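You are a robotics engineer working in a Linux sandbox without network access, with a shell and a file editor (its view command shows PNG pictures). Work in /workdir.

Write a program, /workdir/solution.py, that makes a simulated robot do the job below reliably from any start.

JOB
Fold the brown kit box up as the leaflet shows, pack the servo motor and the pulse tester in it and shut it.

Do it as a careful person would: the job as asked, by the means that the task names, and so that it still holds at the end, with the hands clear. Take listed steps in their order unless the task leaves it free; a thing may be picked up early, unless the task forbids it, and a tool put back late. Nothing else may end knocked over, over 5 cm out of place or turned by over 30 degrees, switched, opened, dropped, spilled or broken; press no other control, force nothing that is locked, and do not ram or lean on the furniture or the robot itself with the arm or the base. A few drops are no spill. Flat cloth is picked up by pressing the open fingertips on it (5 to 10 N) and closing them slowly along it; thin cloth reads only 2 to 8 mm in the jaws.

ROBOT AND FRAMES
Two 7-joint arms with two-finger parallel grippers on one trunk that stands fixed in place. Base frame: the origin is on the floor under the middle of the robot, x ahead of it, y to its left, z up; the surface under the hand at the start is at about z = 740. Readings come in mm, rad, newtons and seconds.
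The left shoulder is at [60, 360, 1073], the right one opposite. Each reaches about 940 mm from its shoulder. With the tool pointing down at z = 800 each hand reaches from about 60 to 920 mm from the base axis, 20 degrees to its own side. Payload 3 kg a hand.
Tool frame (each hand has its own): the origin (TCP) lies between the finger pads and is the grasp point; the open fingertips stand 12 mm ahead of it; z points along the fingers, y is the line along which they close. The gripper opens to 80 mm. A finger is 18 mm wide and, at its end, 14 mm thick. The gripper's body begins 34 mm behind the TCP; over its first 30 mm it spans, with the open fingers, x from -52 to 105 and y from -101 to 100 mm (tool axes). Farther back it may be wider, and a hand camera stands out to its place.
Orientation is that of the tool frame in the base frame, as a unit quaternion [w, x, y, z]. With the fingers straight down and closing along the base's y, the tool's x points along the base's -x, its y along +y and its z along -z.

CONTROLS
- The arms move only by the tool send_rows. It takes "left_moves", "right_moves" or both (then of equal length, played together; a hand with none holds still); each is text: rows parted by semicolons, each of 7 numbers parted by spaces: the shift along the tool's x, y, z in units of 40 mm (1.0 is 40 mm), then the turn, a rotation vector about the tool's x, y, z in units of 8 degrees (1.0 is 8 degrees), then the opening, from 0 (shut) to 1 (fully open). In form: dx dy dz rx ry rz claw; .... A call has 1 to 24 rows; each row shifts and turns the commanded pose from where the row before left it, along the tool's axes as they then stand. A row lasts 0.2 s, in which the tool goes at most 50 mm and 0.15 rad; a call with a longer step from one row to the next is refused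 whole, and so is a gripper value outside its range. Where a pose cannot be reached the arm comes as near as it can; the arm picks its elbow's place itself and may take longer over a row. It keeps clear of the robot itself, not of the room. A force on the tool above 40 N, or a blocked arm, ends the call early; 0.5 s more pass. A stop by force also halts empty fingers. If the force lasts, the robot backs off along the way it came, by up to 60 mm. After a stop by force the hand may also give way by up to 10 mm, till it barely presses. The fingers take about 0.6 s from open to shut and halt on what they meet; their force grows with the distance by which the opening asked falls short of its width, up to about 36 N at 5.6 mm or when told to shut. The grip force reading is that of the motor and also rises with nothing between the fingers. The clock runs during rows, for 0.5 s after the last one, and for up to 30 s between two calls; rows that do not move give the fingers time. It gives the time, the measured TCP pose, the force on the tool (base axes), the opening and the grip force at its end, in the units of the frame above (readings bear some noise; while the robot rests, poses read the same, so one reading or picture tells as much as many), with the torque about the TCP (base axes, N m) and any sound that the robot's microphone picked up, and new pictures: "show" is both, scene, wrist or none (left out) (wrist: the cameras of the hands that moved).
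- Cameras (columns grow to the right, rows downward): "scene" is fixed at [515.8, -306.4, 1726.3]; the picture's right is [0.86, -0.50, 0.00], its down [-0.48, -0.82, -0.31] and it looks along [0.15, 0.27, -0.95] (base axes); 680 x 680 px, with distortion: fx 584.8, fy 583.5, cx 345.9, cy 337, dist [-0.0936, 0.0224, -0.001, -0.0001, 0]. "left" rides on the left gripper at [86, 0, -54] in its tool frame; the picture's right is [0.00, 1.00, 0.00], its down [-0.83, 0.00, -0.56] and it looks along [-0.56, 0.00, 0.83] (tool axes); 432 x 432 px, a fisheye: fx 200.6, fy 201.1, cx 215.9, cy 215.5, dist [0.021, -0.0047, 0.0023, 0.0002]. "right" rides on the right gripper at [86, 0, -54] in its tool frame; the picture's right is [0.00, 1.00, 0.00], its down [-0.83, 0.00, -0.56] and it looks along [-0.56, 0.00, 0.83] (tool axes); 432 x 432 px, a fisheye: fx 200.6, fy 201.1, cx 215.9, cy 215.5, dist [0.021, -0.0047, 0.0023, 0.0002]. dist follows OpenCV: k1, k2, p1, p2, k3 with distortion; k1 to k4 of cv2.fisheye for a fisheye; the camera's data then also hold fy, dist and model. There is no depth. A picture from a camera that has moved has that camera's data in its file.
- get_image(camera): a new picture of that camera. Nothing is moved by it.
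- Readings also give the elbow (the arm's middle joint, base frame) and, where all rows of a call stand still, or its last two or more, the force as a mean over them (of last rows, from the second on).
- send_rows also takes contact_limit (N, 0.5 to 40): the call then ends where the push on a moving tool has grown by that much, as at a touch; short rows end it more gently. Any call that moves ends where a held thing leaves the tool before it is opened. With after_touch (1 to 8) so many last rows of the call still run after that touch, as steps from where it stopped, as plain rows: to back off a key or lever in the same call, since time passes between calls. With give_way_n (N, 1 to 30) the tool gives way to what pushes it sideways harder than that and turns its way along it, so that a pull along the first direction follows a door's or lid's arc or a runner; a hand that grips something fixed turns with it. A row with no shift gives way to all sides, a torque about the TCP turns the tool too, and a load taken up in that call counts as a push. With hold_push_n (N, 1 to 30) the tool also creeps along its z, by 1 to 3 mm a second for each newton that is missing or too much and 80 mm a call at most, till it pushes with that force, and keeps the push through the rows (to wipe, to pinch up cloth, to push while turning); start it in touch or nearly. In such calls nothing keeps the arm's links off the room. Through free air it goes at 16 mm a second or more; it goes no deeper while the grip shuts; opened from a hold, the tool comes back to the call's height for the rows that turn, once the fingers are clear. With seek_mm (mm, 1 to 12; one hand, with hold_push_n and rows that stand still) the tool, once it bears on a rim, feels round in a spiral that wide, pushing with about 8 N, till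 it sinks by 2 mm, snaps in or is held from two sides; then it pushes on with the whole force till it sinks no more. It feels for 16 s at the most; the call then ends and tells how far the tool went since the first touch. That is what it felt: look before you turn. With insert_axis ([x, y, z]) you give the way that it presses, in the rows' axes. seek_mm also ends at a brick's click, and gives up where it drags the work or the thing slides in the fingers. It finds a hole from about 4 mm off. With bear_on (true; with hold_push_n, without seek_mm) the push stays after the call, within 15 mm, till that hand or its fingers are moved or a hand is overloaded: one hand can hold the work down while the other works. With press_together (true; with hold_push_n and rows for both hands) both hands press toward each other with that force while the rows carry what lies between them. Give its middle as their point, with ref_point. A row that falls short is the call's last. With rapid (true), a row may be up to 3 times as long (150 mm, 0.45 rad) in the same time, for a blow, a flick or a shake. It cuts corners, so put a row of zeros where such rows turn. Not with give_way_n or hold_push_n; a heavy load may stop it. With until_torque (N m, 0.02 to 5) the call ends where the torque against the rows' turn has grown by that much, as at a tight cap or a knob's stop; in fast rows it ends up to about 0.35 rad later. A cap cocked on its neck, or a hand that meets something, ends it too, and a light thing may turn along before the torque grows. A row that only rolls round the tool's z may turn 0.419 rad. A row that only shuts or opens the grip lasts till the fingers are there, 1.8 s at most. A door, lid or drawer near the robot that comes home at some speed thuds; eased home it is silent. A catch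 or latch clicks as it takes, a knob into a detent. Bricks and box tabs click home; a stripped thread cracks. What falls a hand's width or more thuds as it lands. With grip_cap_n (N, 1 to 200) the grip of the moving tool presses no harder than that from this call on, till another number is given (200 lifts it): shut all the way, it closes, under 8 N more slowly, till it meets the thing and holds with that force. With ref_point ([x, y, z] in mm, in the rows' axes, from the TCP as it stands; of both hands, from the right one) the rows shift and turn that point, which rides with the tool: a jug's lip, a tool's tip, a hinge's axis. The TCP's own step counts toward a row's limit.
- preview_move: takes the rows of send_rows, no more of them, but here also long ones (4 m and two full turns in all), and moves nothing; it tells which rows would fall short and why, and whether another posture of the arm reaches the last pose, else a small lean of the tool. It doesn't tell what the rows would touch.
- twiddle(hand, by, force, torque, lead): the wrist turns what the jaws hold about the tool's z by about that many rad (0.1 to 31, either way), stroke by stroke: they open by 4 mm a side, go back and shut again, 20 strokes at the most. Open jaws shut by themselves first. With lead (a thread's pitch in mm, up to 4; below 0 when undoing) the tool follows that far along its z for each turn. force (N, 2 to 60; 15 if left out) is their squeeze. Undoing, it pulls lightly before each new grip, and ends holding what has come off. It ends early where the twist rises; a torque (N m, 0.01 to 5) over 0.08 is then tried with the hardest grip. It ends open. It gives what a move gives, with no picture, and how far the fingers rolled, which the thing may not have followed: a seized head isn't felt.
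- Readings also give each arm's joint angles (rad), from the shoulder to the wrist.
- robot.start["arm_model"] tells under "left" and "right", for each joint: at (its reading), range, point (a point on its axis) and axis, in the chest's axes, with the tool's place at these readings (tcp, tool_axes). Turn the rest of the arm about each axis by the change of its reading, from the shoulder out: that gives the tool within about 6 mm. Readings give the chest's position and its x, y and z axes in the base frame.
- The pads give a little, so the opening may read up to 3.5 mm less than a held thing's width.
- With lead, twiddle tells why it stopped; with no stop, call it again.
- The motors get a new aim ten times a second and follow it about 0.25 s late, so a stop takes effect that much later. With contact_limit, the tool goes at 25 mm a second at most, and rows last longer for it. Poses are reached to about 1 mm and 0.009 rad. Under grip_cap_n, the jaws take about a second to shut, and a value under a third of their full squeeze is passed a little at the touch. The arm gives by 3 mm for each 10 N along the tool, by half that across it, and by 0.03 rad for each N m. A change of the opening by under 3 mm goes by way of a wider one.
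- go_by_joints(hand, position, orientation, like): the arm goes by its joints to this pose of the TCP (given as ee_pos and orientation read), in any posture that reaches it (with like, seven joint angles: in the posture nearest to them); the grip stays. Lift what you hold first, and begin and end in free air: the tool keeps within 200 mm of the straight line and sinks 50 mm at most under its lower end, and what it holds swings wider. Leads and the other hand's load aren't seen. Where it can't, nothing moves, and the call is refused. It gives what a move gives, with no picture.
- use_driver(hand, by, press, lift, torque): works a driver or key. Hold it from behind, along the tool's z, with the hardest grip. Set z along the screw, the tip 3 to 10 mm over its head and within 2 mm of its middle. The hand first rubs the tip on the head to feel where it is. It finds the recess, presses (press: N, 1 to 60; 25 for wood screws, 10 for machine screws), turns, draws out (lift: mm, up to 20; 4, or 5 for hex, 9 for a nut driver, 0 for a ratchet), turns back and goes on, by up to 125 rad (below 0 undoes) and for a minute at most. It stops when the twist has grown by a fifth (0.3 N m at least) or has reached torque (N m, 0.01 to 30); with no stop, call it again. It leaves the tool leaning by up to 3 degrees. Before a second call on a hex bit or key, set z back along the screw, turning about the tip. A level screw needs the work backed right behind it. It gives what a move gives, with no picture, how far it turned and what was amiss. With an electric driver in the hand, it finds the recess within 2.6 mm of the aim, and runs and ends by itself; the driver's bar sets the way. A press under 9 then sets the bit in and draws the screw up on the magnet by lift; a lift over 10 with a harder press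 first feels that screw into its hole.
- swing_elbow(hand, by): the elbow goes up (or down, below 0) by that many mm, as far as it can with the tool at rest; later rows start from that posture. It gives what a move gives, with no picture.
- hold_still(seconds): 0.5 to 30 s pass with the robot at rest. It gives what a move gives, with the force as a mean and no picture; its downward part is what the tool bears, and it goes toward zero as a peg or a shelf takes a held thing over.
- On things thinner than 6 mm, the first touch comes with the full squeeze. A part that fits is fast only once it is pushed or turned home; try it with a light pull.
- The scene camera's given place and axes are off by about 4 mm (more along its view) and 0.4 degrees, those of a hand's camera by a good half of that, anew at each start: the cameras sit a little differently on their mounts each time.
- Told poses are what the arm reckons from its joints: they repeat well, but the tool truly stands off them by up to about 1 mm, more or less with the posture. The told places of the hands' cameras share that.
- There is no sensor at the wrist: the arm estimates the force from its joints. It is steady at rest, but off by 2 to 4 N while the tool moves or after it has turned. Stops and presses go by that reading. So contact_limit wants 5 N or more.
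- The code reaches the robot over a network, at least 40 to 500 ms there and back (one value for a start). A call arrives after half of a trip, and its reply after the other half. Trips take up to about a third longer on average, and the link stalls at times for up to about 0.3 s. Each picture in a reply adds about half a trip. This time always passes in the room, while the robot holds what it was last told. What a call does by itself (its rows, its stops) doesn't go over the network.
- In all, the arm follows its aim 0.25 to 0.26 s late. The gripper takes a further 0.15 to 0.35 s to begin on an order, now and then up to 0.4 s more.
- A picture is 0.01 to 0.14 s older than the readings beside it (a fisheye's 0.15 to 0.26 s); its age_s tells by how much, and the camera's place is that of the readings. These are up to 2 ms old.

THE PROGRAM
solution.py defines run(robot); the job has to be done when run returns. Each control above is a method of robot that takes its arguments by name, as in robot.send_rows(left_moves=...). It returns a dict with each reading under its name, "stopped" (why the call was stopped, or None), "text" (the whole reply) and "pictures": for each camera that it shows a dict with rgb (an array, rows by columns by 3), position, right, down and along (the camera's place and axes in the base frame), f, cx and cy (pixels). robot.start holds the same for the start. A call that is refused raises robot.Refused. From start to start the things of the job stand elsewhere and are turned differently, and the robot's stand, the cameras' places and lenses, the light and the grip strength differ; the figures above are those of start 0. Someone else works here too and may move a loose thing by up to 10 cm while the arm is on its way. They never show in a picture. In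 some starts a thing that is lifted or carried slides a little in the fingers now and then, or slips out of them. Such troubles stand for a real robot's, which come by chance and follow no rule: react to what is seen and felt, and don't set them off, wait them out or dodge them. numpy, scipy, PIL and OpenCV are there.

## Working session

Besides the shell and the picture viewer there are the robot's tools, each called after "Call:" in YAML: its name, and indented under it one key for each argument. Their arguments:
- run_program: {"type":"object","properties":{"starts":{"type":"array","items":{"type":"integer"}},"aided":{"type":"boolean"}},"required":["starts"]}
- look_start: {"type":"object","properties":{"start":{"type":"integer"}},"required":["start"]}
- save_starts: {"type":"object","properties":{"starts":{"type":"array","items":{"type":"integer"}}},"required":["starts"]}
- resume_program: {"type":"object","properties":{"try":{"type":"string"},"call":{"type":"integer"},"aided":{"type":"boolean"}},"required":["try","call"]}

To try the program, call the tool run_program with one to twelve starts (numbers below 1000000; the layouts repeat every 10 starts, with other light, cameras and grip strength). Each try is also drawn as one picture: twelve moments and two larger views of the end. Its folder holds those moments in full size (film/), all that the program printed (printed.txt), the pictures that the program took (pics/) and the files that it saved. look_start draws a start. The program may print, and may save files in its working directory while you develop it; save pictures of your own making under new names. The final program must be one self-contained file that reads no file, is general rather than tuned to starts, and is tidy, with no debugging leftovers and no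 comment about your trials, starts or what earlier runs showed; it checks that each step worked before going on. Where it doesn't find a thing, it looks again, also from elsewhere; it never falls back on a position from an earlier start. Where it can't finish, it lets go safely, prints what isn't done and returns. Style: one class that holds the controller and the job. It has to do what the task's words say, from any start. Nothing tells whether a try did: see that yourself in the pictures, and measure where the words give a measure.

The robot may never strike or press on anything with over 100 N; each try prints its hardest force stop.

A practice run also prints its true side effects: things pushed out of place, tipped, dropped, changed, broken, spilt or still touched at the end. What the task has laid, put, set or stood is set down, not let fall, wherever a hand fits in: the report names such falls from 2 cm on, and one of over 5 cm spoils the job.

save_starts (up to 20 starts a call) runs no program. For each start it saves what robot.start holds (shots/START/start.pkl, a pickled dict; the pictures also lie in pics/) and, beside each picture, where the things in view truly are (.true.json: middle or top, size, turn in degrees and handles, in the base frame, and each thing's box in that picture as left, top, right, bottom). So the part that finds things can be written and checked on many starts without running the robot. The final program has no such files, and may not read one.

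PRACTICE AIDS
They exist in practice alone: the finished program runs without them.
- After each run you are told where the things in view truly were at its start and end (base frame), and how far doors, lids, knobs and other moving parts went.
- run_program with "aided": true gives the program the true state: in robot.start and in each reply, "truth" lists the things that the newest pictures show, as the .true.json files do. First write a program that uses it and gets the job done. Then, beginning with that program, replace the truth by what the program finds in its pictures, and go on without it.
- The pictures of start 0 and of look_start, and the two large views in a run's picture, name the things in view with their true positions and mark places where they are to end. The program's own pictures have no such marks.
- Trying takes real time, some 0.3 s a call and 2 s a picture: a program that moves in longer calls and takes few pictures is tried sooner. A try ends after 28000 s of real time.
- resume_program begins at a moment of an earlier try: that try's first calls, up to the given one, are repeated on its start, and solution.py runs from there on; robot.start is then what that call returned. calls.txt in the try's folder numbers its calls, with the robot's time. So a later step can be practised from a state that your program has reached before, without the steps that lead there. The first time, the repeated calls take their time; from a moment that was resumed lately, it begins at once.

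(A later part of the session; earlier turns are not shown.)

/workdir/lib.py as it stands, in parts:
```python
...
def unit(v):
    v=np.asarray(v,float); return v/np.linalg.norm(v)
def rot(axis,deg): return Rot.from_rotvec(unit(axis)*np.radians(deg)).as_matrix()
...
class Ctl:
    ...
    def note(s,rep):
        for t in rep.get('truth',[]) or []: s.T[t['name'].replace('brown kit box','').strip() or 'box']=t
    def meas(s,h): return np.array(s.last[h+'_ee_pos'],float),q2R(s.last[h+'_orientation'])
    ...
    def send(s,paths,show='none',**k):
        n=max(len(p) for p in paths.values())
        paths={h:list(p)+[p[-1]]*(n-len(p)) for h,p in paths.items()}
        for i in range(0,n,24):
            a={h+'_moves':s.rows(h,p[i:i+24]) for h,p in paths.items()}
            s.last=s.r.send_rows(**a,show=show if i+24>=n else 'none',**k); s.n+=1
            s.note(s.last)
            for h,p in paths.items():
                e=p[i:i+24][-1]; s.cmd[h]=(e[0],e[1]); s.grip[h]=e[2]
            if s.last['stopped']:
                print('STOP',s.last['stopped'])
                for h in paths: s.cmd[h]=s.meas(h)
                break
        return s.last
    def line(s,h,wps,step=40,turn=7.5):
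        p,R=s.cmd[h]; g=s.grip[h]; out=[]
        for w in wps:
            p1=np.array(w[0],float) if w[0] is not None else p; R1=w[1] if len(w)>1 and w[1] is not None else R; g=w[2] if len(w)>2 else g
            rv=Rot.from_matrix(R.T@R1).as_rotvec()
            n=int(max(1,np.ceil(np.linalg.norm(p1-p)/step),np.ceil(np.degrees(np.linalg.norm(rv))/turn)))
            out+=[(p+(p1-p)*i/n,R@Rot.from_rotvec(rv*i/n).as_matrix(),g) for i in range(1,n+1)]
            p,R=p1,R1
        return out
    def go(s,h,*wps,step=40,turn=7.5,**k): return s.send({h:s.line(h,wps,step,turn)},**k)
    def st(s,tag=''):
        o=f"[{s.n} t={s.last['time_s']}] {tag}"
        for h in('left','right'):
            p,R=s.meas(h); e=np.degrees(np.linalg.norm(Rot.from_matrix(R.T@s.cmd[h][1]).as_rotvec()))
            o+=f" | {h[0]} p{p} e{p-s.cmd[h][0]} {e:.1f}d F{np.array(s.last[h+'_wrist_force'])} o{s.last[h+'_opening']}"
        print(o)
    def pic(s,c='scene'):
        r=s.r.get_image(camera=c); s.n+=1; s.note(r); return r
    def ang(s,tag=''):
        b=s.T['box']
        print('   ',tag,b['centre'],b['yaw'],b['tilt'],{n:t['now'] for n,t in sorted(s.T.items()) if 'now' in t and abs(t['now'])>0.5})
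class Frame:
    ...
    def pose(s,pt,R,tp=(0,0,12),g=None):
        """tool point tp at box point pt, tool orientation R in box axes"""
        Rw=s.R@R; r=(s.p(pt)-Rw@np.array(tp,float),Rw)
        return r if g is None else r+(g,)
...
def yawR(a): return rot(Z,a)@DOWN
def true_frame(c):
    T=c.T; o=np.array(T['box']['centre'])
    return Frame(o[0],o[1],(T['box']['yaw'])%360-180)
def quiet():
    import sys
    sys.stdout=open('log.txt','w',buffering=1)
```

Call:
run_program:
  starts: [0]
  aided: true

```text
start 0: the program ran to its end; ended at 17 s after 9 calls; force stops 0; side effects: kit box is still touched; picture: runs/007_start0/film.png
truly, at the start (base frame, mm): brown kit box middle [680.0, -113.0, 741.0], turned 177.0 degrees; servo motor middle [675.0, 140.0, 750.0], turned 103.0 degrees; brown kit box inside top [680.0, -115.0, 743.0], turned 177.0 degrees; pulse tester middle [881.0, 118.0, 750.0], turned -160.0 degrees; brown kit box right back ear middle [569.0, -218.0, 741.0], turned to 0.0 degrees (shut 90.0, open 0.0); brown kit box right lid wing middle [574.0, -328.0, 741.0], turned to 0.0 degrees (shut 90.0, open 0.0); brown kit box lid middle [670.0, -329.0, 741.0], turned to 0.0 degrees (shut 90.0, open 0.0); brown kit box back wall middle [675.0, -224.0, 741.0], turned to -0.0 degrees (shut 90.0, open 0.0); brown kit box right side middle [574.0, -108.0, 741.0], turned to 0.0 degrees (shut 90.0, open 0.0); brown kit box lid flap middle [666.0, -430.0, 741.0], turned to 0.0 degrees (shut 90.0, open 0.0); brown kit box left lid wing middle [765.0, -336.0, 741.0], turned to 0.0 degrees (shut 90.0, open 0.0); brown kit box left back ear middle [780.0, -228.0, 741.0], turned to 0.0 degrees (shut 90.0, open 0.0); clogged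 carbon filter middle [660.0, 310.0, 754.0], turned -99.0 degrees; brown kit box right front ear middle [579.0, 4.0, 741.0], turned to -0.0 degrees (shut 90.0, open 0.0); brown kit box left side middle [785.0, -118.0, 741.0], turned to 0.0 degrees (shut 90.0, open 0.0); brown kit box front wall middle [685.0, -2.0, 741.0], turned to -0.0 degrees (shut 90.0, open 0.0)
truly, at the end (base frame, mm): brown kit box middle [681.0, -114.0, 741.0], turned 178.0 degrees; servo motor middle [675.0, 140.0, 750.0], turned 103.0 degrees; brown kit box inside top [681.0, -115.0, 743.0], turned 178.0 degrees; pulse tester middle [881.0, 118.0, 750.0], turned -160.0 degrees; brown kit box front wall middle [686.0, -3.0, 741.0], turned to 0.0 degrees (shut 90.0, open 0.0); brown kit box right side middle [576.0, -109.0, 742.0], turned to 0.7 degrees (shut 90.0, open 0.0); brown kit box wall top middle [687.0, 25.0, 742.0], turned to -0.0 degrees (shut 90.0, open 0.0); brown kit box right back ear middle [572.0, -220.0, 742.0], turned to 0.0 degrees (shut 90.0, open 0.0); brown kit box inner wall middle [688.0, 52.0, 742.0], turned to -0.0 degrees (shut 90.0, open 0.0); brown kit box back wall middle [677.0, -224.0, 741.0], turned to 0.0 degrees (shut 90.0, open 0.0); brown kit box left front ear middle [791.0, -5.0, 742.0], turned to 0.0 degrees (shut 90.0, open 0.0); brown kit box right front ear middle [580.0, 3.0, 742.0], turned to 0.0 degrees (shut 90.0, open 0.0); brown kit box left side middle [787.0, -118.0, 742.0], turned to 0.0 degrees (shut 90.0, open 0.0); brown kit box right lid wing middle [577.0, -329.0, 741.0], turned to 0.0 degrees (shut 90.0, open 0.0); brown kit box lid middle [673.0, -330.0, 742.0], turned to -0.0 degrees (shut 90.0, open 0.0); brown kit box left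 back ear middle [782.0, -228.0, 742.0], turned to 0.0 degrees (shut 90.0, open 0.0)
truly, parts that move: brown kit box right back ear turns from 90 (shut) to 0 (open) degrees: 0 at the start, 0 to 0 on the way, 0 at the end; brown kit box right lid wing turns from 90 (shut) to 0 (open) degrees: 0 at the start, 0 to 0 on the way, 0 at the end; brown kit box lid turns from 90 (shut) to 0 (open) degrees: 0 at the start, 0 to 0 on the way, -0 at the end; brown kit box back wall turns from 90 (shut) to 0 (open) degrees: -0 at the start, -0 to -0 on the way, 0 at the end; brown kit box right side turns from 90 (shut) to 0 (open) degrees: 0 at the start, 0 to 6 on the way, 0.7 at the end; brown kit box lid flap turns from 90 (shut) to 0 (open) degrees: 0 at the start, 0 to 0 on the way, 0 at the end; brown kit box left lid wing turns from 90 (shut) to 0 (open) degrees: 0 at the start, 0 to 0 on the way, 0 at the end; brown kit box left back ear turns from 90 (shut) to 0 (open) degrees: 0 at the start, 0 to 0 on the way, 0 at the end
```

```bash
cd /workdir; cat runs/007*/log.txt
```

```text
[1 t=4.0]  | l p[683.  -43.2 764.4] e[-0.3 -0.1  0.4] 0.1d F[0.6 4.3 0.4] o79.9 | r p[ 582.1 -153.   766.1] e[-0.3  0.4  0.2] 0.1d F[ 2.4 -2.9 -0.3] o79.9
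[2 t=6.0] press | l p[683.1 -42.9 755.1] e[-0.2  0.2 14.1] 0.2d F[-10.3  11.2  27.4] o79.9 | r p[ 581.6 -153.4  766.7] e[-0.8  0.   0.8] 0.2d F[ 2.7 -1.4 -1. ] o79.9
[3 t=7.9] down | l p[683.3 -43.  755.1] e[ 0.   0.1 14.1] 0.2d F[-9.6 10.8 27.1] o79.9 | r p[ 583.7 -153.1  754.3] e[-0.7  0.4  1.4] 0.1d F[ 2.2 -1.6  2.5] o79.9
[4 t=9.8] in | l p[683.4 -43.1 755.1] e[ 0.1 -0.  14.1] 0.2d F[-8.   9.6 26.4] o79.9 | r p[ 588.5 -152.7  754. ] e[-3.9  1.2  1.1] 0.8d F[-7.1 -1.6  7.4] o79.9
[5 t=11.1] 2 | l p[683.9 -43.4 755.2] e[ 0.6 -0.3 14.2] 0.3d F[-5.9  9.5 25.7] o79.9 | r p[ 589.5 -153.5  754.5] e[-2.9  0.4 -0.9] 0.3d F[-3.7 -1.7  1.9] o79.9
     [681.0, -113.0, 741.0] 178.0 0 {}
[6 t=12.5] 5 | l p[684.  -43.5 755.2] e[ 0.7 -0.4 14.2] 0.3d F[-5.7  8.8 25.4] o79.9 | r p[ 589.8 -153.6  755.4] e[-2.7  0.3 -2.3] 0.3d F[-3.5 -3.1 -1.2] o79.9
     [681.0, -113.0, 741.0] 178.0 0 {'right side': 1.2}
[7 t=13.9] 8 | l p[684.2 -43.5 755.2] e[ 0.9 -0.4 14.2] 0.3d F[-5.   9.1 25.1] o79.9 | r p[ 590.  -153.8  757.8] e[-2.8  0.1 -2.1] 0.3d F[-3.5 -3.7 -2.6] o79.9
     [681.0, -113.0, 741.0] 178.0 0 {'right side': 4.2}
[8 t=15.3] 11 | l p[684.3 -43.6 755.2] e[ 1.  -0.5 14.2] 0.4d F[-4.9  9.  25.1] o79.9 | r p[ 590.1 -153.4  760.1] e[-3.1  0.6 -2.1] 0.3d F[-2.2 -2.9 -0.9] o79.9
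     [681.0, -113.0, 741.0] 178.0 0 {'right side': 6.0}
[9 t=16.6] 14 | l p[684.4 -43.6 755.2] e[ 1.1 -0.5 14.2] 0.3d F[-5.3  9.1 25.7] o79.9 | r p[ 592.8 -153.5  764.7] e[-0.9  0.5  0.3] 0.1d F[ 2.2 -4.  -1.4] o79.9
     [681.0, -114.0, 741.0] 178.0 0 {'right side': 0.7}
```

```bash
cd /workdir; cat > solution.py <<'E'
import sys
sys.path.insert(0,'/workdir')
from lib import *
def run(robot):
    quiet()
    c=Ctl(robot); B=Frame(680,-113,-2.7)
    R=yawR(0)
    c.go('right',B.pose((145,-35,60),R,g=1),B.pose((145,-35,10),R))
    c.go('right',B.pose((145,-35,0.5),R),step=4); c.st('down')
    c.go('right',B.pose((138.5-48,-35,0.5),R),step=6); c.st('push'); c.ang()
    B=true_frame(c)
    if B.o[0]>645: return
    RL=yawR(-90); RR=rot(Y,-25)@yawR(90)   # right: tool y = -u
    tp=(0,40,12); V=-55
    c.go('right',B.pose((145,-35,60),R),B.pose((-150,V,60),RR,tp))
    c.go('left',B.pose((0,70,120),RL,g=1),B.pose((0,70,12),RL))
    c.go('left',B.pose((0,70,-9),RL),step=6); c.st('press')
    c.go('right',B.pose((-145,V,-15),RR,tp),B.pose((-122,V,-15),RR,tp),step=15,show='wrist'); c.st('down'); c.ang()
    def arc(a,r):
        a=np.radians(a); return B.pose((-81.5-r*np.cos(a),V,1.5+r*np.sin(a)),RR,tp)
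    a0=-15
    for top in(5,15,30,60,90,120,150):
        r=40 if top<40 else 36
        c.go('right',*[arc(a,r) for a in np.linspace(a0,top,int((top-a0)/10)+2)]); c.st(top); c.ang()
        if c.T['right side']['now']<3: return
        a0=max(-15,top-75)
        c.go('right',*[arc(a,r) for a in np.linspace(top,a0,5)]); c.st('rel'); c.ang()
    robot.hold_still(seconds=5); c.pic('right'); c.ang()
E
```

```text
(no output)
```

Call:
run_program:
  starts: [0]
  aided: true

```text
start 0: the program ran to its end; ended at 61 s after 23 calls; force stops 1, the hardest at 47 N; side effects: kit box is still touched; picture: runs/008_start0/film.png
truly, at the start (base frame, mm): brown kit box middle [680.0, -113.0, 741.0], turned 177.0 degrees; servo motor middle [675.0, 140.0, 750.0], turned 103.0 degrees; brown kit box inside top [680.0, -115.0, 743.0], turned 177.0 degrees; pulse tester middle [881.0, 118.0, 750.0], turned -160.0 degrees; brown kit box right back ear middle [569.0, -218.0, 741.0], turned to 0.0 degrees (shut 90.0, open 0.0); brown kit box right lid wing middle [574.0, -328.0, 741.0], turned to 0.0 degrees (shut 90.0, open 0.0); brown kit box lid middle [670.0, -329.0, 741.0], turned to 0.0 degrees (shut 90.0, open 0.0); brown kit box back wall middle [675.0, -224.0, 741.0], turned to -0.0 degrees (shut 90.0, open 0.0); brown kit box right side middle [574.0, -108.0, 741.0], turned to 0.0 degrees (shut 90.0, open 0.0); brown kit box lid flap middle [666.0, -430.0, 741.0], turned to 0.0 degrees (shut 90.0, open 0.0); brown kit box left lid wing middle [765.0, -336.0, 741.0], turned to 0.0 degrees (shut 90.0, open 0.0); brown kit box left back ear middle [780.0, -228.0, 741.0], turned to 0.0 degrees (shut 90.0, open 0.0); clogged carbon filter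 middle [660.0, 310.0, 754.0], turned -99.0 degrees; brown kit box right front ear middle [579.0, 4.0, 741.0], turned to -0.0 degrees (shut 90.0, open 0.0); brown kit box left side middle [785.0, -118.0, 741.0], turned to 0.0 degrees (shut 90.0, open 0.0); brown kit box front wall middle [685.0, -2.0, 741.0], turned to -0.0 degrees (shut 90.0, open 0.0)
truly, at the end (base frame, mm): brown kit box middle [665.0, -110.0, 742.0], turned -176.0 degrees; servo motor middle [675.0, 140.0, 750.0], turned 103.0 degrees; brown kit box inside top [665.0, -112.0, 743.0], turned -176.0 degrees; pulse tester middle [881.0, 118.0, 750.0], turned -160.0 degrees; brown kit box front wall middle [657.0, 1.0, 742.0], turned to 0.6 degrees (shut 90.0, open 0.0); brown kit box right side middle [570.0, -116.0, 762.0], turned to 58.0 degrees (shut 90.0, open 0.0); brown kit box wall top middle [656.0, 28.0, 742.0], turned to 0.0 degrees (shut 90.0, open 0.0); brown kit box right back ear middle [578.0, -226.0, 762.0], turned to 0.0 degrees (shut 90.0, open 0.0); brown kit box right front ear middle [563.0, -4.0, 762.0], turned to 0.0 degrees (shut 90.0, open 0.0); brown kit box inner wall middle [654.0, 55.0, 742.0], turned to -0.0 degrees (shut 90.0, open 0.0); brown kit box back wall middle [672.0, -220.0, 742.0], turned to -0.1 degrees (shut 90.0, open 0.0); brown kit box left front ear middle [763.0, 9.0, 742.0], turned to 0.9 degrees (shut 90.0, open 0.0); brown kit box left side middle [770.0, -103.0, 742.0], turned to 0.1 degrees (shut 90.0, open 0.0); brown kit box right lid wing middle [583.0, -335.0, 742.0], turned to 0.1 degrees (shut 90.0, open 0.0); brown kit box lid middle [678.0, -326.0, 741.0], turned to 0.1 degrees (shut 90.0, open 0.0); brown kit box left back ear middle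 [777.0, -213.0, 742.0], turned to 0.1 degrees (shut 90.0, open 0.0)
truly, parts that move: brown kit box right back ear turns from 90 (shut) to 0 (open) degrees: 0 at the start, 0 to 0 on the way, 0 at the end; brown kit box right lid wing turns from 90 (shut) to 0 (open) degrees: 0 at the start, 0 to 0.1 on the way, 0.1 at the end; brown kit box lid turns from 90 (shut) to 0 (open) degrees: 0 at the start, -0.5 to 0.1 on the way, 0.1 at the end; brown kit box back wall turns from 90 (shut) to 0 (open) degrees: -0 at the start, -1.5 to -0 on the way, -0.1 at the end; brown kit box right side turns from 90 (shut) to 0 (open) degrees: 0 at the start, 0 to 108.4 on the way, 58 at the end; brown kit box lid flap turns from 90 (shut) to 0 (open) degrees: 0 at the start, 0 to 0 on the way, 0 at the end; brown kit box left lid wing turns from 90 (shut) to 0 (open) degrees: 0 at the start, 0 to 0 on the way, 0 at the end; brown kit box left back ear turns from 90 (shut) to 0 (open) degrees: 0 at the start, 0 to 0.2 on the way, 0.1 at the end
```

```bash
cd /workdir; cat runs/008*/log.txt
```

```text
[2 t=4.6] down | l p[ 541.3  212.7 1078.5] e[0. 0. 0.] 0.0d F[ 0.8 -0.6  0.7] o79.9 | r p[ 823.2 -154.5  752.7] e[0.  0.3 0.2] 0.3d F[-0.1  0.1  0.7] o79.9
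[3 t=7.6] push | l p[ 541.3  212.7 1078.4] e[ 0.   0.  -0.1] 0.0d F[ 1.  -0.4 -0.4] o79.9 | r p[ 768.3 -151.8  752.5] e[-0.5  0.4  0. ] 0.4d F[0.2 0.5 1.7] o79.9
     [632.0, -111.0, 742.0] 178.0 0 {}
[6 t=17.4] press | l p[634.3 -41.4 755.1] e[-0.1 -0.4 12.1] 0.2d F[-9.  11.5 25. ] o79.9 | r p[ 510.5 -160.8  827.9] e[-0.8  1.   0.1] 0.3d F[ 2.9 -3.6 -0.6] o79.9
[7 t=20.1] down | l p[634.5 -41.5 755.1] e[ 0.1 -0.5 12.1] 0.2d F[-8.5 10.5 24.5] o79.9 | r p[ 537.9 -162.1  752.7] e[-1.4  0.7 -0.1] 0.1d F[-0.3 -2.4  0.9] o79.9
     [631.0, -111.0, 741.0] 177.0 0 {}
[8 t=22.1] 5 | l p[635.5 -42.  755.4] e[ 1.1 -1.  12.4] 0.6d F[-4.8  7.9 23.1] o79.9 | r p[ 539.1 -162.6  771.8] e[-0.9  0.2 -1. ] 0.2d F[-1.  -3.1 -4.5] o79.9
     [633.0, -112.0, 743.0] 178.0 1 {'back wall': -1.3, 'front wall': 1.2, 'left front ear': 1.0, 'right side': 15.2}
[9 t=24.0] rel | l p[635.7 -42.2 755.2] e[ 1.3 -1.2 12.2] 0.6d F[-2.6  6.9 23.2] o79.9 | r p[ 538.2 -162.3  758.9] e[-3.   0.6 -0. ] 0.2d F[-3.2 -3.4 -0.4] o79.9
     [633.0, -112.0, 741.0] 178.0 0 {'front wall': 1.1, 'left front ear': 1.0, 'right side': 1.8}
[10 t=26.0] 15 | l p[635.8 -42.1 755.5] e[ 1.4 -1.1 12.5] 0.7d F[-2.3  6.9 23.1] o79.9 | r p[ 541.7 -161.9  779.5] e[ 0.5  1.  -0.1] 0.5d F[ 1.1 -2.8 -5.8] o79.9
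     [633.0, -112.0, 743.0] 178.0 1 {'back wall': -1.5, 'front wall': 1.6, 'left front ear': 1.4, 'right side': 23.1}
[11 t=28.0] rel | l p[635.9 -42.3 755.2] e[ 1.5 -1.3 12.2] 0.7d F[-1.2  5.9 22.7] o79.9 | r p[ 539.8 -162.   759.5] e[-1.4  0.9  0.6] 0.1d F[-1.2  0.1  0.7] o79.9
     [633.0, -112.0, 741.0] 178.0 0 {'front wall': 1.1, 'left front ear': 1.4, 'right side': 6.1}
[12 t=30.1] 30 | l p[636.  -42.3 755.7] e[ 1.6 -1.3 12.7] 0.7d F[-2.6  6.1 23.1] o79.9 | r p[ 544.7 -162.3  789.6] e[-0.5  0.7  0.3] 0.2d F[-1.4 -2.  -3.7] o79.9
     [633.0, -112.0, 743.0] 178.0 1 {'back wall': -1.3, 'front wall': 1.1, 'left front ear': 1.4, 'right side': 34.2}
[13 t=32.1] rel | l p[636.  -42.4 755.5] e[ 1.6 -1.4 12.5] 0.7d F[-1.8  4.9 21.8] o79.9 | r p[ 541.  -162.2  759.6] e[-0.2  0.7  0.7] 0.3d F[ 1.3 -1.9 -0.9] o79.9
     [634.0, -112.0, 741.0] 178.0 0 {'front wall': 1.1, 'left front ear': 1.4, 'right side': 13.9}
[14 t=34.8] 60 | l p[636.2 -42.5 755.6] e[ 1.8 -1.5 12.6] 0.7d F[-1.2  5.1 21.9] o79.9 | r p[ 561.3 -162.8  800.3] e[-0.5  0.8 -0.2] 0.3d F[-0.3 -1.4 -4.2] o79.9
     [634.0, -112.0, 742.0] 178.0 1 {'back wall': -0.7, 'front wall': 1.1, 'left front ear': 1.3, 'right side': 59.6}
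[15 t=36.7] rel | l p[636.2 -42.6 755.5] e[ 1.8 -1.6 12.5] 0.6d F[ 0.1  4.4 21.2] o79.9 | r p[ 545.2 -162.4  761.2] e[0.2 0.6 1.2] 0.3d F[ 2.5 -1.8 -1.4] o79.9
     [634.0, -112.0, 741.0] 178.0 0 {'front wall': 1.0, 'left front ear': 1.3, 'right side': 28.1}
[16 t=40.1] 90 | l p[636.3 -42.7 755.5] e[ 1.9 -1.7 12.5] 0.6d F[ 0.6  5.3 21.2] o79.9 | r p[ 577.2 -163.3  805.5] e[-2.6  0.9  0.2] 0.2d F[-5.3 -1.2 -3. ] o79.9
     [634.0, -112.0, 741.0] 178.0 0 {'front wall': 1.0, 'left front ear': 1.3, 'right side': 84.6}
[17 t=42.9] rel | l p[636.4 -42.7 755.5] e[ 2.  -1.7 12.5] 0.6d F[ 0.6  4.6 21.6] o79.9 | r p[ 545.  -163.4  778.7] e[-0.  -0.4  0.1] 0.1d F[ 2.9 -2.5  1.1] o79.9
     [634.0, -112.0, 741.0] 178.0 0 {'front wall': 1.0, 'left front ear': 1.3, 'right side': 42.0}
[18 t=46.3] 120 | l p[636.7 -42.7 755. ] e[ 2.3 -1.7 12. ] 0.7d F[ 1.4  4.1 19.9] o79.9 | r p[ 592.2 -164.4  801.4] e[-5.6  0.4  0.9] 0.6d F[-8.4 -1.5  3.2] o79.9
     [634.0, -112.0, 741.0] 178.0 0 {'front wall': 1.0, 'left front ear': 1.3, 'right side': 108.4}
[19 t=48.4] rel | l p[636.8 -42.7 755. ] e[ 2.4 -1.7 12. ] 0.7d F[ 1.1  4.9 20.7] o79.9 | r p[ 554.  -163.1  794.2] e[-0.4  0.2 -0.5] 0.1d F[ 2.3 -0.7 -1.1] o79.9
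     [634.0, -112.0, 741.0] 178.0 0 {'front wall': 1.0, 'left front ear': 1.3, 'right side': 93.4}
STOP stopped in row 12 (right hand): the force on the tool passed its limit at 47 N (the readings are from after the stop); the commanded pose is now the measured one
[20 t=51.8] 150 | l p[638.9 -42.3 755.5] e[ 4.5 -1.3 12.5] 1.0d F[2.6 2.7 2.5] o79.9 | r p[ 595.1 -163.   795.9] e[0. 0. 0.] 0.0d F[ 0.3 -0.5  0.3] o79.9
     [655.0, -112.0, 742.0] 180.0 0 {'left front ear': 1.0, 'right side': 71.6}
[21 t=54.6] rel | l p[638.  -42.3 755.5] e[ 3.6 -1.3 12.5] 0.9d F[2.3 2.3 3.7] o79.9 | r p[ 571.  -164.3  807.4] e[ 0.5 -0.4  3.3] 0.9d F[ 1.2 -1.7 -0.9] o79.9
     [665.0, -110.0, 742.0] -176.0 0 {'front wall': 0.6, 'left front ear': 0.9, 'right side': 58.0}
     [665.0, -110.0, 742.0] -176.0 0 {'front wall': 0.6, 'left front ear': 0.9, 'right side': 58.0}
```

```bash
cd /workdir; sed -n 15,19p runs/008*/calls.txt; cat > solution.py <<'E'
import sys
sys.path.insert(0,'/workdir')
from lib import *
def run(robot):
    quiet()
    c=Ctl(robot); B=Frame(634,-112,-2.4); c.st(); c.ang()
    RL=yawR(-90); RR=rot(Y,-25)@yawR(90); tp=(0,40,12); V=-55
    c.go('left',B.pose((0,70,10),RL),B.pose((40,70,10),RL),B.pose((40,70,-7),RL),step=10); c.st('press')
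    def arc(a,r=38):
        R=rot(Y,-25+max(0,a-100)*0.15)@yawR(90)
        a=np.radians(a); return B.pose((-81.5-r*np.cos(a)-1.5*np.sin(a),V,1.5+r*np.sin(a)-1.5*np.cos(a)),R,tp)
    a0=20
    for top,hold in((90,0),(90,10),(130,0),(150,0),(170,0),(170,0),(176,6)):
        r=c.go('right',*[arc(a) for a in np.linspace(a0,top,int((top-a0)/12)+2)]); c.st(top); c.ang()
        if r['stopped']: return
        if hold: c.last=robot.hold_still(seconds=hold); c.st('held')
        a0=top*0.55-25
        c.go('right',*[arc(a) for a in np.linspace(top,a0,7)]); c.st('rel'); c.ang()
    for i in range(2):
        c.note(robot.hold_still(seconds=5)); c.ang()
E
```

```text
15 36.7 s send_rows
16 40.1 s send_rows
17 42.9 s send_rows
18 46.3 s send_rows
19 48.4 s send_rows
```

Call:
resume_program:
  try: "runs/008_start0"
  call: 17
  aided: true

```text
start 0: the program ran to its end; ended at 112 s after 19 calls; force stops 1, the hardest at 40 N; side effects: kit box right side is still touched; picture: runs/009_start0/film.png
truly, at the start (base frame, mm): brown kit box middle [680.0, -113.0, 741.0], turned 177.0 degrees; servo motor middle [675.0, 140.0, 750.0], turned 103.0 degrees; brown kit box inside top [680.0, -115.0, 743.0], turned 177.0 degrees; pulse tester middle [881.0, 118.0, 750.0], turned -160.0 degrees; brown kit box right back ear middle [569.0, -218.0, 741.0], turned to 0.0 degrees (shut 90.0, open 0.0); brown kit box right lid wing middle [574.0, -328.0, 741.0], turned to 0.0 degrees (shut 90.0, open 0.0); brown kit box lid middle [670.0, -329.0, 741.0], turned to 0.0 degrees (shut 90.0, open 0.0); brown kit box back wall middle [675.0, -224.0, 741.0], turned to -0.0 degrees (shut 90.0, open 0.0); brown kit box right side middle [574.0, -108.0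, 741.0], turned to 0.0 degrees (shut 90.0, open 0.0); brown kit box lid flap middle [666.0, -430.0, 741.0], turned to 0.0 degrees (shut 90.0, open 0.0); brown kit box left lid wing middle [765.0, -336.0, 741.0], turned to 0.0 degrees (shut 90.0, open 0.0); brown kit box left back ear middle [780.0, -228.0, 741.0], turned to 0.0 degrees (shut 90.0, open 0.0); clogged carbon filter middle [660.0, 310.0, 754.0], turned -99.0 degrees; brown kit box right front ear middle [579.0, 4.0, 741.0], turned to -0.0 degrees (shut 90.0, open 0.0); brown kit box left side middle [785.0, -118.0, 741.0], turned to 0.0 degrees (shut 90.0, open 0.0); brown kit box front wall middle [685.0, -2.0, 741.0], turned to -0.0 degrees (shut 90.0, open 0.0)
truly, at the end (base frame, mm): brown kit box middle [695.0, -80.0, 741.0], turned -162.0 degrees; servo motor middle [674.0, 141.0, 750.0], turned 102.0 degrees; brown kit box inside top [696.0, -82.0, 743.0], turned -162.0 degrees; pulse tester middle [881.0, 118.0, 750.0], turned -160.0 degrees; brown kit box front wall middle [661.0, 25.0, 742.0], turned to 0.2 degrees (shut 90.0, open 0.0); brown kit box right side middle [595.0, -113.0, 747.0], turned to 12.3 degrees (shut 90.0, open 0.0); brown kit box wall top middle [652.0, 51.0, 742.0], turned to 0.0 degrees (shut 90.0, open 0.0); brown kit box right front ear middle [561.0, -6.0, 747.0], turned to 0.0 degrees (shut 90.0, open 0.0); brown kit box right back ear middle [629.0, -218.0, 747.0], turned to 0.0 degrees (shut 90.0, open 0.0); brown kit box inner wall middle [644.0, 77.0, 742.0], turned to -0.0 degrees (shut 90.0, open 0.0); brown kit box left side middle [796.0, -48.0, 742.0], turned to 0.2 degrees (shut 90.0, open 0.0); brown kit box left front ear middle [761.0, 59.0, 742.0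], turned to 0.9 degrees (shut 90.0, open 0.0); brown kit box back wall middle [729.0, -186.0, 742.0], turned to 0.0 degrees (shut 90.0, open 0.0); brown kit box right lid wing middle [672.0, -319.0, 742.0], turned to 0.1 degrees (shut 90.0, open 0.0); brown kit box left back ear middle [829.0, -153.0, 742.0], turned to 0.2 degrees (shut 90.0, open 0.0); brown kit box lid middle [762.0, -286.0, 742.0], turned to -0.0 degrees (shut 90.0, open 0.0)
truly, parts that move: brown kit box right back ear turns from 90 (shut) to 0 (open) degrees: 0 at the start, 0 to 0 on the way, 0 at the end; brown kit box right lid wing turns from 90 (shut) to 0 (open) degrees: 0 at the start, 0 to 0.1 on the way, 0.1 at the end; brown kit box lid turns from 90 (shut) to 0 (open) degrees: 0 at the start, -1 to 0 on the way, -0 at the end; brown kit box back wall turns from 90 (shut) to 0 (open) degrees: -0 at the start, -1.9 to -0 on the way, 0 at the end; brown kit box right side turns from 90 (shut) to 0 (open) degrees: 0 at the start, 0 to 84.6 on the way, 12.3 at the end; brown kit box lid flap turns from 90 (shut) to 0 (open) degrees: 0 at the start, 0 to 0 on the way, 0 at the end; brown kit box left lid wing turns from 90 (shut) to 0 (open) degrees: 0 at the start, 0 to 0 on the way, 0 at the end; brown kit box left back ear turns from 90 (shut) to 0 (open) degrees: 0 at the start, 0 to 0.2 on the way, 0.2 at the end
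```

```bash
cd /workdir; cat runs/009*/log.txt | sed 's/| l p.*| r p/r/'
```

```text
[0 t=42.9]  r[ 545.2 -163.3  778.8] e[0. 0. 0.] 0.0d F[ 2.9 -2.5  1.1] o79.9
     [634.0, -112.0, 741.0] 178.0 0 {'front wall': 1.0, 'left front ear': 1.3, 'right side': 42.0}
STOP stopped in row 4 (left hand): the force on the tool passed its limit at 40 N (the readings are from after the stop); the commanded pose is now the measured one
[1 t=44.6] press r[ 545.5 -163.2  778.5] e[ 0.3  0.1 -0.3] 0.0d F[ 2.  -2.  -0.4] o79.9
[2 t=47.1] 90 r[ 579.9 -165.5  806.8] e[-0.  -0.7 -0.5] 0.2d F[-0.9 -3.7 -2.6] o79.9
     [647.0, -110.0, 744.0] -179.0 2 {'back wall': -1.9, 'front wall': 1.6, 'left front ear': 1.5, 'lid': -1.0, 'right side': 64.7}
[3 t=49.5] rel r[ 546.9 -163.1  784. ] e[0.6 0.3 0.3] 0.2d F[ 2.2 -1.2 -1.3] o79.9
     [647.0, -110.0, 741.0] -179.0 0 {'front wall': 1.0, 'left front ear': 1.3, 'right side': 42.0}
[4 t=52.6] 90 r[ 580.2 -164.   807.1] e[ 0.3  0.8 -0.2] 0.1d F[ 0.4 -1.9  0.5] o79.9
     [654.0, -110.0, 742.0] -179.0 0 {'front wall': 0.6, 'left front ear': 1.2, 'right side': 40.2}
[4 t=63.5] held r[ 580.3 -164.   807.1] e[ 0.4  0.8 -0.2] 0.1d F[ 1.2 -1.4  0.2] o79.9
[5 t=65.9] rel r[ 545.9 -161.7  783.6] e[-0.4  1.7 -0.1] 0.1d F[ 2.5 -2.1 -0.5] o79.9
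     [654.0, -110.0, 741.0] -179.0 0 {'front wall': 0.6, 'left front ear': 1.2, 'right side': 40.1}
[6 t=68.8] 130 r[ 606.4 -164.3  797. ] e[-0.4  1.6  0.2] 0.3d F[ 1.2 -0.4  0.7] o79.9
     [679.0, -104.0, 741.0] -175.0 0 {'left front ear': 1.0, 'right side': 29.8}
[7 t=71.1] rel r[ 554.4 -162.6  796.3] e[0.2 1.1 0.5] 0.3d F[ 2.  -2.4  0.7] o79.9
     [679.0, -104.0, 741.0] -175.0 0 {'left front ear': 1.0, 'right side': 31.8}
[8 t=74.1] 150 r[ 616.  -166.   785.6] e[-0.9  0.3  0.3] 0.5d F[ 0.2 -5.2  2.2] o79.9
     [688.0, -94.0, 742.0] -170.0 0 {'left front ear': 0.9, 'right side': 19.8}
[9 t=76.4] rel r[ 560.6 -163.   800.8] e[0.8 0.9 0.3] 0.2d F[ 2.5 -2.7  1.1] o79.9
     [687.0, -94.0, 741.0] -170.0 0 {'left front ear': 0.9, 'right side': 28.8}
[10 t=79.6] 170 r[ 622.2 -165.3  771.6] e[-0.9  1.3  0.4] 0.4d F[-0.1 -3.5  2.4] o79.9
     [693.0, -84.0, 741.0] -164.0 0 {'left front ear': 0.9, 'right side': 6.5}
[11 t=81.9] rel r[ 566.2 -163.6  804.8] e[0.1 0.6 0.7] 0.2d F[ 1.6 -1.9 -0.8] o79.9
     [693.0, -84.0, 742.0] -164.0 0 {'left front ear': 0.9, 'right side': 17.8}
[12 t=84.8] 170 r[ 622.2 -165.2  772.2] e[-0.9  1.4  1. ] 0.1d F[ 0.1 -2.1  1.2] o79.9
     [694.0, -83.0, 741.0] -163.0 0 {'left front ear': 0.9, 'right side': 7.0}
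[13 t=87.2] rel r[ 566.4 -163.5  804.5] e[0.3 0.7 0.4] 0.2d F[ 3.6 -1.8 -1.9] o79.9
     [694.0, -83.0, 742.0] -163.0 0 {'left front ear': 0.9, 'right side': 18.0}
[14 t=90.2] 176 r[ 623.8 -165.5  768.2] e[-0.3  1.1  1.5] 0.3d F[ 1.  -1.8  0.7] o79.9
     [695.0, -80.0, 741.0] -162.0 0 {'left front ear': 0.9, 'right side': 3.4}
[14 t=97.1] held r[ 623.7 -165.3  767.6] e[-0.4  1.3  0.9] 0.2d F[ 1.1 -2.3  1.9] o79.9
[15 t=99.6] rel r[ 568.4 -163.6  805.3] e[0.3 0.7 0.4] 0.1d F[ 2.7 -0.2 -0.6] o79.9
     [695.0, -80.0, 742.0] -162.0 0 {'left front ear': 0.9, 'right side': 12.3}
     [695.0, -80.0, 741.0] -162.0 0 {'left front ear': 0.9, 'right side': 12.3}
     [695.0, -80.0, 741.0] -162.0 0 {'left front ear': 0.9, 'right side': 12.3}
```

```bash
cd /workdir; python3 - <<'E'
s=open('lib.py').read()
s=s.replace("""                for h in paths: s.cmd[h]=s.meas(h)
                break
        return s.last""","""                for h in paths: s.cmd[h]=s.meas(h)
                if 'contact_limit' not in k: s.st('stop'); s.ang(); raise SystemExit
                break
        s.save()
        return s.last
    def save(s):
        import pickle
        with open('state.pkl','ab') as f: pickle.dump((s.last['time_s'],s.cmd,s.grip),f)
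    def restore(s,run):
        import pickle,glob
        with open(glob.glob('/workdir/runs/%03d_*/state.pkl'%run)[0],'rb') as f:
            while True:
                try: t,cmd,grip=pickle.load(f)
                except EOFError: break
                if t<=s.last['time_s']+0.01: s.cmd,s.grip=cmd,grip
        s.save()""")
open('lib.py','w').write(s)
s=open('solution.py').read()
s=s.replace("c.st(); c.ang()\n    RL","c.cmd['left']=(np.array([634.4,-41,743]),rot(Z,-2)@yawR(-90)); c.st(); c.ang()\n    RL")
open('solution.py','w').write(s)
E
```

```text
(no output)
```

Call:
resume_program:
  try: "runs/008_start0"
  call: 17
  aided: true

```text
start 0: the program ran to its end; ended at 112 s after 19 calls; force stops 0; side effects: kit box is still touched; kit box left side is still touched; picture: runs/010_start0/film.png
truly, at the start (base frame, mm): brown kit box middle [680.0, -113.0, 741.0], turned 177.0 degrees; servo motor middle [675.0, 140.0, 750.0], turned 103.0 degrees; brown kit box inside top [680.0, -115.0, 743.0], turned 177.0 degrees; pulse tester middle [881.0, 118.0, 750.0], turned -160.0 degrees; brown kit box right back ear middle [569.0, -218.0, 741.0], turned to 0.0 degrees (shut 90.0, open 0.0); brown kit box right lid wing middle [574.0, -328.0, 741.0], turned to 0.0 degrees (shut 90.0, open 0.0); brown kit box lid middle [670.0, -329.0, 741.0], turned to 0.0 degrees (shut 90.0, open 0.0); brown kit box back wall middle [675.0, -224.0, 741.0], turned to -0.0 degrees (shut 90.0, open 0.0); brown kit box right side middle [574.0, -108.0, 741.0], turned to 0.0 degrees (shut 90.0, open 0.0); brown kit box lid flap middle [666.0, -430.0, 741.0], turned to 0.0 degrees (shut 90.0, open 0.0); brown kit box left lid wing middle [765.0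, -336.0, 741.0], turned to 0.0 degrees (shut 90.0, open 0.0); brown kit box left back ear middle [780.0, -228.0, 741.0], turned to 0.0 degrees (shut 90.0, open 0.0); clogged carbon filter middle [660.0, 310.0, 754.0], turned -99.0 degrees; brown kit box right front ear middle [579.0, 4.0, 741.0], turned to -0.0 degrees (shut 90.0, open 0.0); brown kit box left side middle [785.0, -118.0, 741.0], turned to 0.0 degrees (shut 90.0, open 0.0); brown kit box front wall middle [685.0, -2.0, 741.0], turned to -0.0 degrees (shut 90.0, open 0.0)
truly, at the end (base frame, mm): brown kit box middle [636.0, -113.0, 741.0], turned 179.0 degrees; brown kit box inside top [636.0, -115.0, 743.0], turned 179.0 degrees; pulse tester middle [881.0, 118.0, 750.0], turned -160.0 degrees; brown kit box front wall middle [639.0, -3.0, 742.0], turned to 0.3 degrees (shut 90.0, open 0.0); brown kit box right side middle [557.0, -112.0, 766.0], turned to 95.5 degrees (shut 90.0, open 0.0); brown kit box right back ear middle [536.0, -214.0, 767.0], turned to -43.7 degrees (shut 90.0, open 0.0); brown kit box left front ear middle [744.0, -3.0, 742.0], turned to 1.2 degrees (shut 90.0, open 0.0); brown kit box wall top middle [639.0, 25.0, 742.0], turned to -0.0 degrees (shut 90.0, open 0.0); brown kit box left side middle [742.0, -116.0, 741.0], turned to 0.0 degrees (shut 90.0, open 0.0); brown kit box inner wall middle [640.0, 52.0, 742.0], turned to -0.0 degrees (shut 90.0, open 0.0); brown kit box back wall middle [634.0, -224.0, 742.0], turned to 0.1 degrees (shut 90.0, open 0.0); brown kit box right front ear middle [539.0, -7.0, 767.0], turned to -43.7 degrees (shut 90.0, open 0.0); brown kit box right lid wing middle [536.0, -331.0, 742.0], turned to 0.0 degrees (shut 90.0, open 0.0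); brown kit box lid middle [631.0, -330.0, 742.0], turned to -0.1 degrees (shut 90.0, open 0.0); brown kit box left back ear middle [739.0, -226.0, 742.0], turned to 0.1 degrees (shut 90.0, open 0.0); brown kit box left lid wing middle [727.0, -335.0, 742.0], turned to 0.0 degrees (shut 90.0, open 0.0)
truly, parts that move: brown kit box right back ear turns from 90 (shut) to 0 (open) degrees: 0 at the start, -77.8 to 0 on the way, -43.7 at the end; brown kit box right lid wing turns from 90 (shut) to 0 (open) degrees: 0 at the start, 0 to 0 on the way, 0 at the end; brown kit box lid turns from 90 (shut) to 0 (open) degrees: 0 at the start, -0.1 to 0.1 on the way, -0.1 at the end; brown kit box back wall turns from 90 (shut) to 0 (open) degrees: -0 at the start, -0.1 to 0.1 on the way, 0.1 at the end; brown kit box right side turns from 90 (shut) to 0 (open) degrees: 0 at the start, 0 to 160.6 on the way, 95.5 at the end; brown kit box lid flap turns from 90 (shut) to 0 (open) degrees: 0 at the start, 0 to 0 on the way, 0 at the end; brown kit box left lid wing turns from 90 (shut) to 0 (open) degrees: 0 at the start, 0 to 0 on the way, 0 at the end; brown kit box left back ear turns from 90 (shut) to 0 (open) degrees: 0 at the start, 0 to 0.1 on the way, 0.1 at the end
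```

```bash
cd /workdir; cat runs/010*/log.txt | sed 's/| l p.*| r p/r/'
```

```text
[0 t=42.9]  r[ 545.2 -163.3  778.8] e[0. 0. 0.] 0.0d F[ 2.9 -2.5  1.1] o79.9
     [634.0, -112.0, 741.0] 178.0 0 {'front wall': 1.0, 'left front ear': 1.3, 'right side': 42.0}
[1 t=45.5] press r[ 545.1 -163.1  778.9] e[-0.1  0.2  0.1] 0.0d F[ 2.2 -2.1 -1.2] o79.9
[2 t=47.8] 90 r[ 578.5 -165.4  806.4] e[-1.4 -0.6 -0.9] 0.2d F[-3.2 -2.  -1.1] o79.9
     [635.0, -113.0, 742.0] 179.0 0 {'front wall': 0.9, 'left front ear': 1.3, 'right side': 84.7}
[3 t=50.2] rel r[ 546.2 -163.3  783.5] e[-0.1  0.1 -0.2] 0.1d F[ 3.  -1.9 -0.4] o79.9
     [635.0, -113.0, 741.0] 179.0 0 {'front wall': 0.9, 'left front ear': 1.3, 'right side': 44.4}
[4 t=52.5] 90 r[ 578.2 -165.   806.7] e[-1.7 -0.2 -0.6] 0.2d F[-2.5 -2.3 -1.2] o79.9
     [635.0, -113.0, 742.0] 179.0 0 {'front wall': 0.9, 'left front ear': 1.3, 'right side': 83.3}
[4 t=63.4] held r[ 579.1 -165.5  806.8] e[-0.8 -0.7 -0.5] 0.1d F[-1.  -2.4 -1.4] o79.9
[5 t=65.7] rel r[ 546.4 -162.9  784.3] e[0.1 0.5 0.6] 0.1d F[ 3.5 -1.6 -0.2] o79.9
     [636.0, -113.0, 741.0] 179.0 0 {'front wall': 0.9, 'left front ear': 1.3, 'right side': 48.2}
[6 t=68.7] 130 r[ 605.4 -165.3  797.5] e[-1.4  0.6  0.7] 0.3d F[-0.5  0.2  3.2] o79.9
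     [636.0, -113.0, 741.0] 179.0 0 {'front wall': 0.7, 'left front ear': 1.3, 'right side': 123.8}
[7 t=71.2] rel r[ 554.1 -163.5  795.7] e[-0.1  0.2 -0.1] 0.2d F[ 1.6 -1.7  0.7] o79.9
     [636.0, -113.0, 741.0] 179.0 0 {'front wall': 0.6, 'left front ear': 1.3, 'right side': 63.4}
[8 t=74.2] 150 r[ 614.7 -165.7  788.4] e[-2.2  0.6  3.1] 0.9d F[-5.2 -4.2  9.5] o79.9
     [636.0, -113.0, 741.0] 179.0 0 {'left front ear': 1.3, 'right back ear': -9.7, 'right front ear': -9.7, 'right side': 140.0}
[9 t=77.4] rel r[ 560.1 -163.7  800.6] e[0.3 0.2 0.1] 0.3d F[ 3.2 -1.9 -1.1] o79.9
     [636.0, -114.0, 741.0] 179.0 0 {'left front ear': 1.3, 'right side': 73.0}
[10 t=80.5] 170 r[ 619.4 -164.7  781.9] e[-3.7  1.9 10.7] 2.1d F[-9.1 -6.  25. ] o79.9
     [636.0, -113.0, 741.0] 179.0 0 {'left front ear': 1.3, 'right back ear': -26.2, 'right front ear': -26.2, 'right side': 147.2}
[11 t=82.9] rel r[ 566.2 -163.4  804.5] e[0.1 0.8 0.4] 0.1d F[ 1.8 -1.2 -1.3] o79.9
     [636.0, -113.0, 741.0] 179.0 0 {'left front ear': 1.3, 'right back ear': -24.4, 'right front ear': -24.4, 'right side': 80.8}
[12 t=85.8] 170 r[ 620.8 -165.3  779.7] e[-2.3  1.3  8.5] 1.2d F[-4.2 -4.5 17.2] o79.9
     [636.0, -113.0, 741.0] 179.0 0 {'left front ear': 1.3, 'right back ear': -49.6, 'right front ear': -49.6, 'right side': 153.2}
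[13 t=88.2] rel r[ 566.6 -163.5  804.9] e[0.5 0.7 0.8] 0.1d F[ 2.1 -2.7 -0.1] o79.9
     [636.0, -114.0, 741.0] 179.0 0 {'left front ear': 1.3, 'right back ear': -31.9, 'right front ear': -31.9, 'right side': 85.6}
[14 t=91.2] 176 r[ 622.9 -165.3  774.8] e[-1.2  1.3  8.1] 1.3d F[-4.8 -5.8 19.5] o79.9
     [636.0, -114.0, 741.0] 179.0 0 {'left front ear': 1.3, 'right back ear': -75.2, 'right front ear': -75.2, 'right side': 160.4}
[14 t=98.0] held r[ 623.  -165.3  774.7] e[-1.1  1.3  8. ] 1.2d F[-4.3 -4.7 18.9] o79.9
[15 t=100.4] rel r[ 567.8 -163.7  805.1] e[-0.3  0.6  0.2] 0.3d F[ 3.1 -1.5 -0.6] o79.9
     [636.0, -113.0, 741.0] 179.0 0 {'left front ear': 1.2, 'right back ear': -43.7, 'right front ear': -43.7, 'right side': 95.5}
     [636.0, -113.0, 741.0] 179.0 0 {'left front ear': 1.2, 'right back ear': -43.7, 'right front ear': -43.7, 'right side': 95.5}
     [636.0, -113.0, 741.0] 179.0 0 {'left front ear': 1.2, 'right back ear': -43.7, 'right front ear': -43.7, 'right side': 95.5}
```

```bash
cd /workdir; cat > solution.py <<'E'
import sys
sys.path.insert(0,'/workdir')
from lib import *
SH={'left':np.array([60,360.,0]),'right':np.array([60,-360.,0])}
def lift(c,h,B,hinge,e,L,R0,name,N=24,cap=12,top=50,gap=2.5):
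    """hinge: box point on the hinge, e: outward direction, L: panel length"""
    hinge=np.array(hinge,float); e=np.array(e,float)
    sg=np.sign((R0@Y)@e); ax=np.cross(e,Z)      # turning about ax raises the outer finger
    T=12
    dB=80-gap-L
    def pose(tilt,g,press,z=3):
        p,R=B.pose(hinge-e*(dB+T)+Z*z,rot(ax,tilt)@R0,(0,-sg*(g/2+T),12.2))
        rad=p-SH[h]; rad[2]=0
        return p-press*(0.5*Z+0.2*unit(rad)),R
    c.go(h,pose(-2,80,0,70)+(1,),pose(-2,80,0,10)+(1,))
    c.go(h,pose(-2,80,0)+(1,),pose(-0.7,80,N)+(1,),step=4); c.st('press'); c.ang()
    c.go(h,pose(-0.7,80-gap,N)+(0,),grip_cap_n=cap); c.st('squeeze'); c.ang(); print(c.last[h+'_gripper_force'],c.last[h+'_torque'])
    def at(th):
        a=np.radians(th); dx=dB+T+L*np.cos(a); dz=L*np.sin(a)-2
        return pose(np.degrees(np.arctan2(dz,dx))+1.2,np.hypot(dx,dz)-T,N)+(0,)
    for a,b in((0,12),(12,28),(28,top)):
        c.go(h,*[at(t) for t in np.linspace(a,b,5)[1:]]); c.st(b); c.ang()
        if c.T[name]['now']<2 and b>20: break
    p,R=c.cmd[h]
    c.go(h,(p,R,1),(p,R,1),(p,R,1),(p+Z*60-B.R@e*-10,R,1),step=20,grip_cap_n=200); c.st('off'); c.ang()
def run(robot):
    quiet()
    c=Ctl(robot); B=Frame(680,-113,-2.7)
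    lift(c,'right',B,(-81.5,-20,0),(-1,0,0),48,yawR(90),'right side')
    B=true_frame(c)
    lift(c,'right',B,(81.5,-40,0),(1,0,0),48,yawR(90),'left side',cap=9)
E
```

```text
(no output)
```

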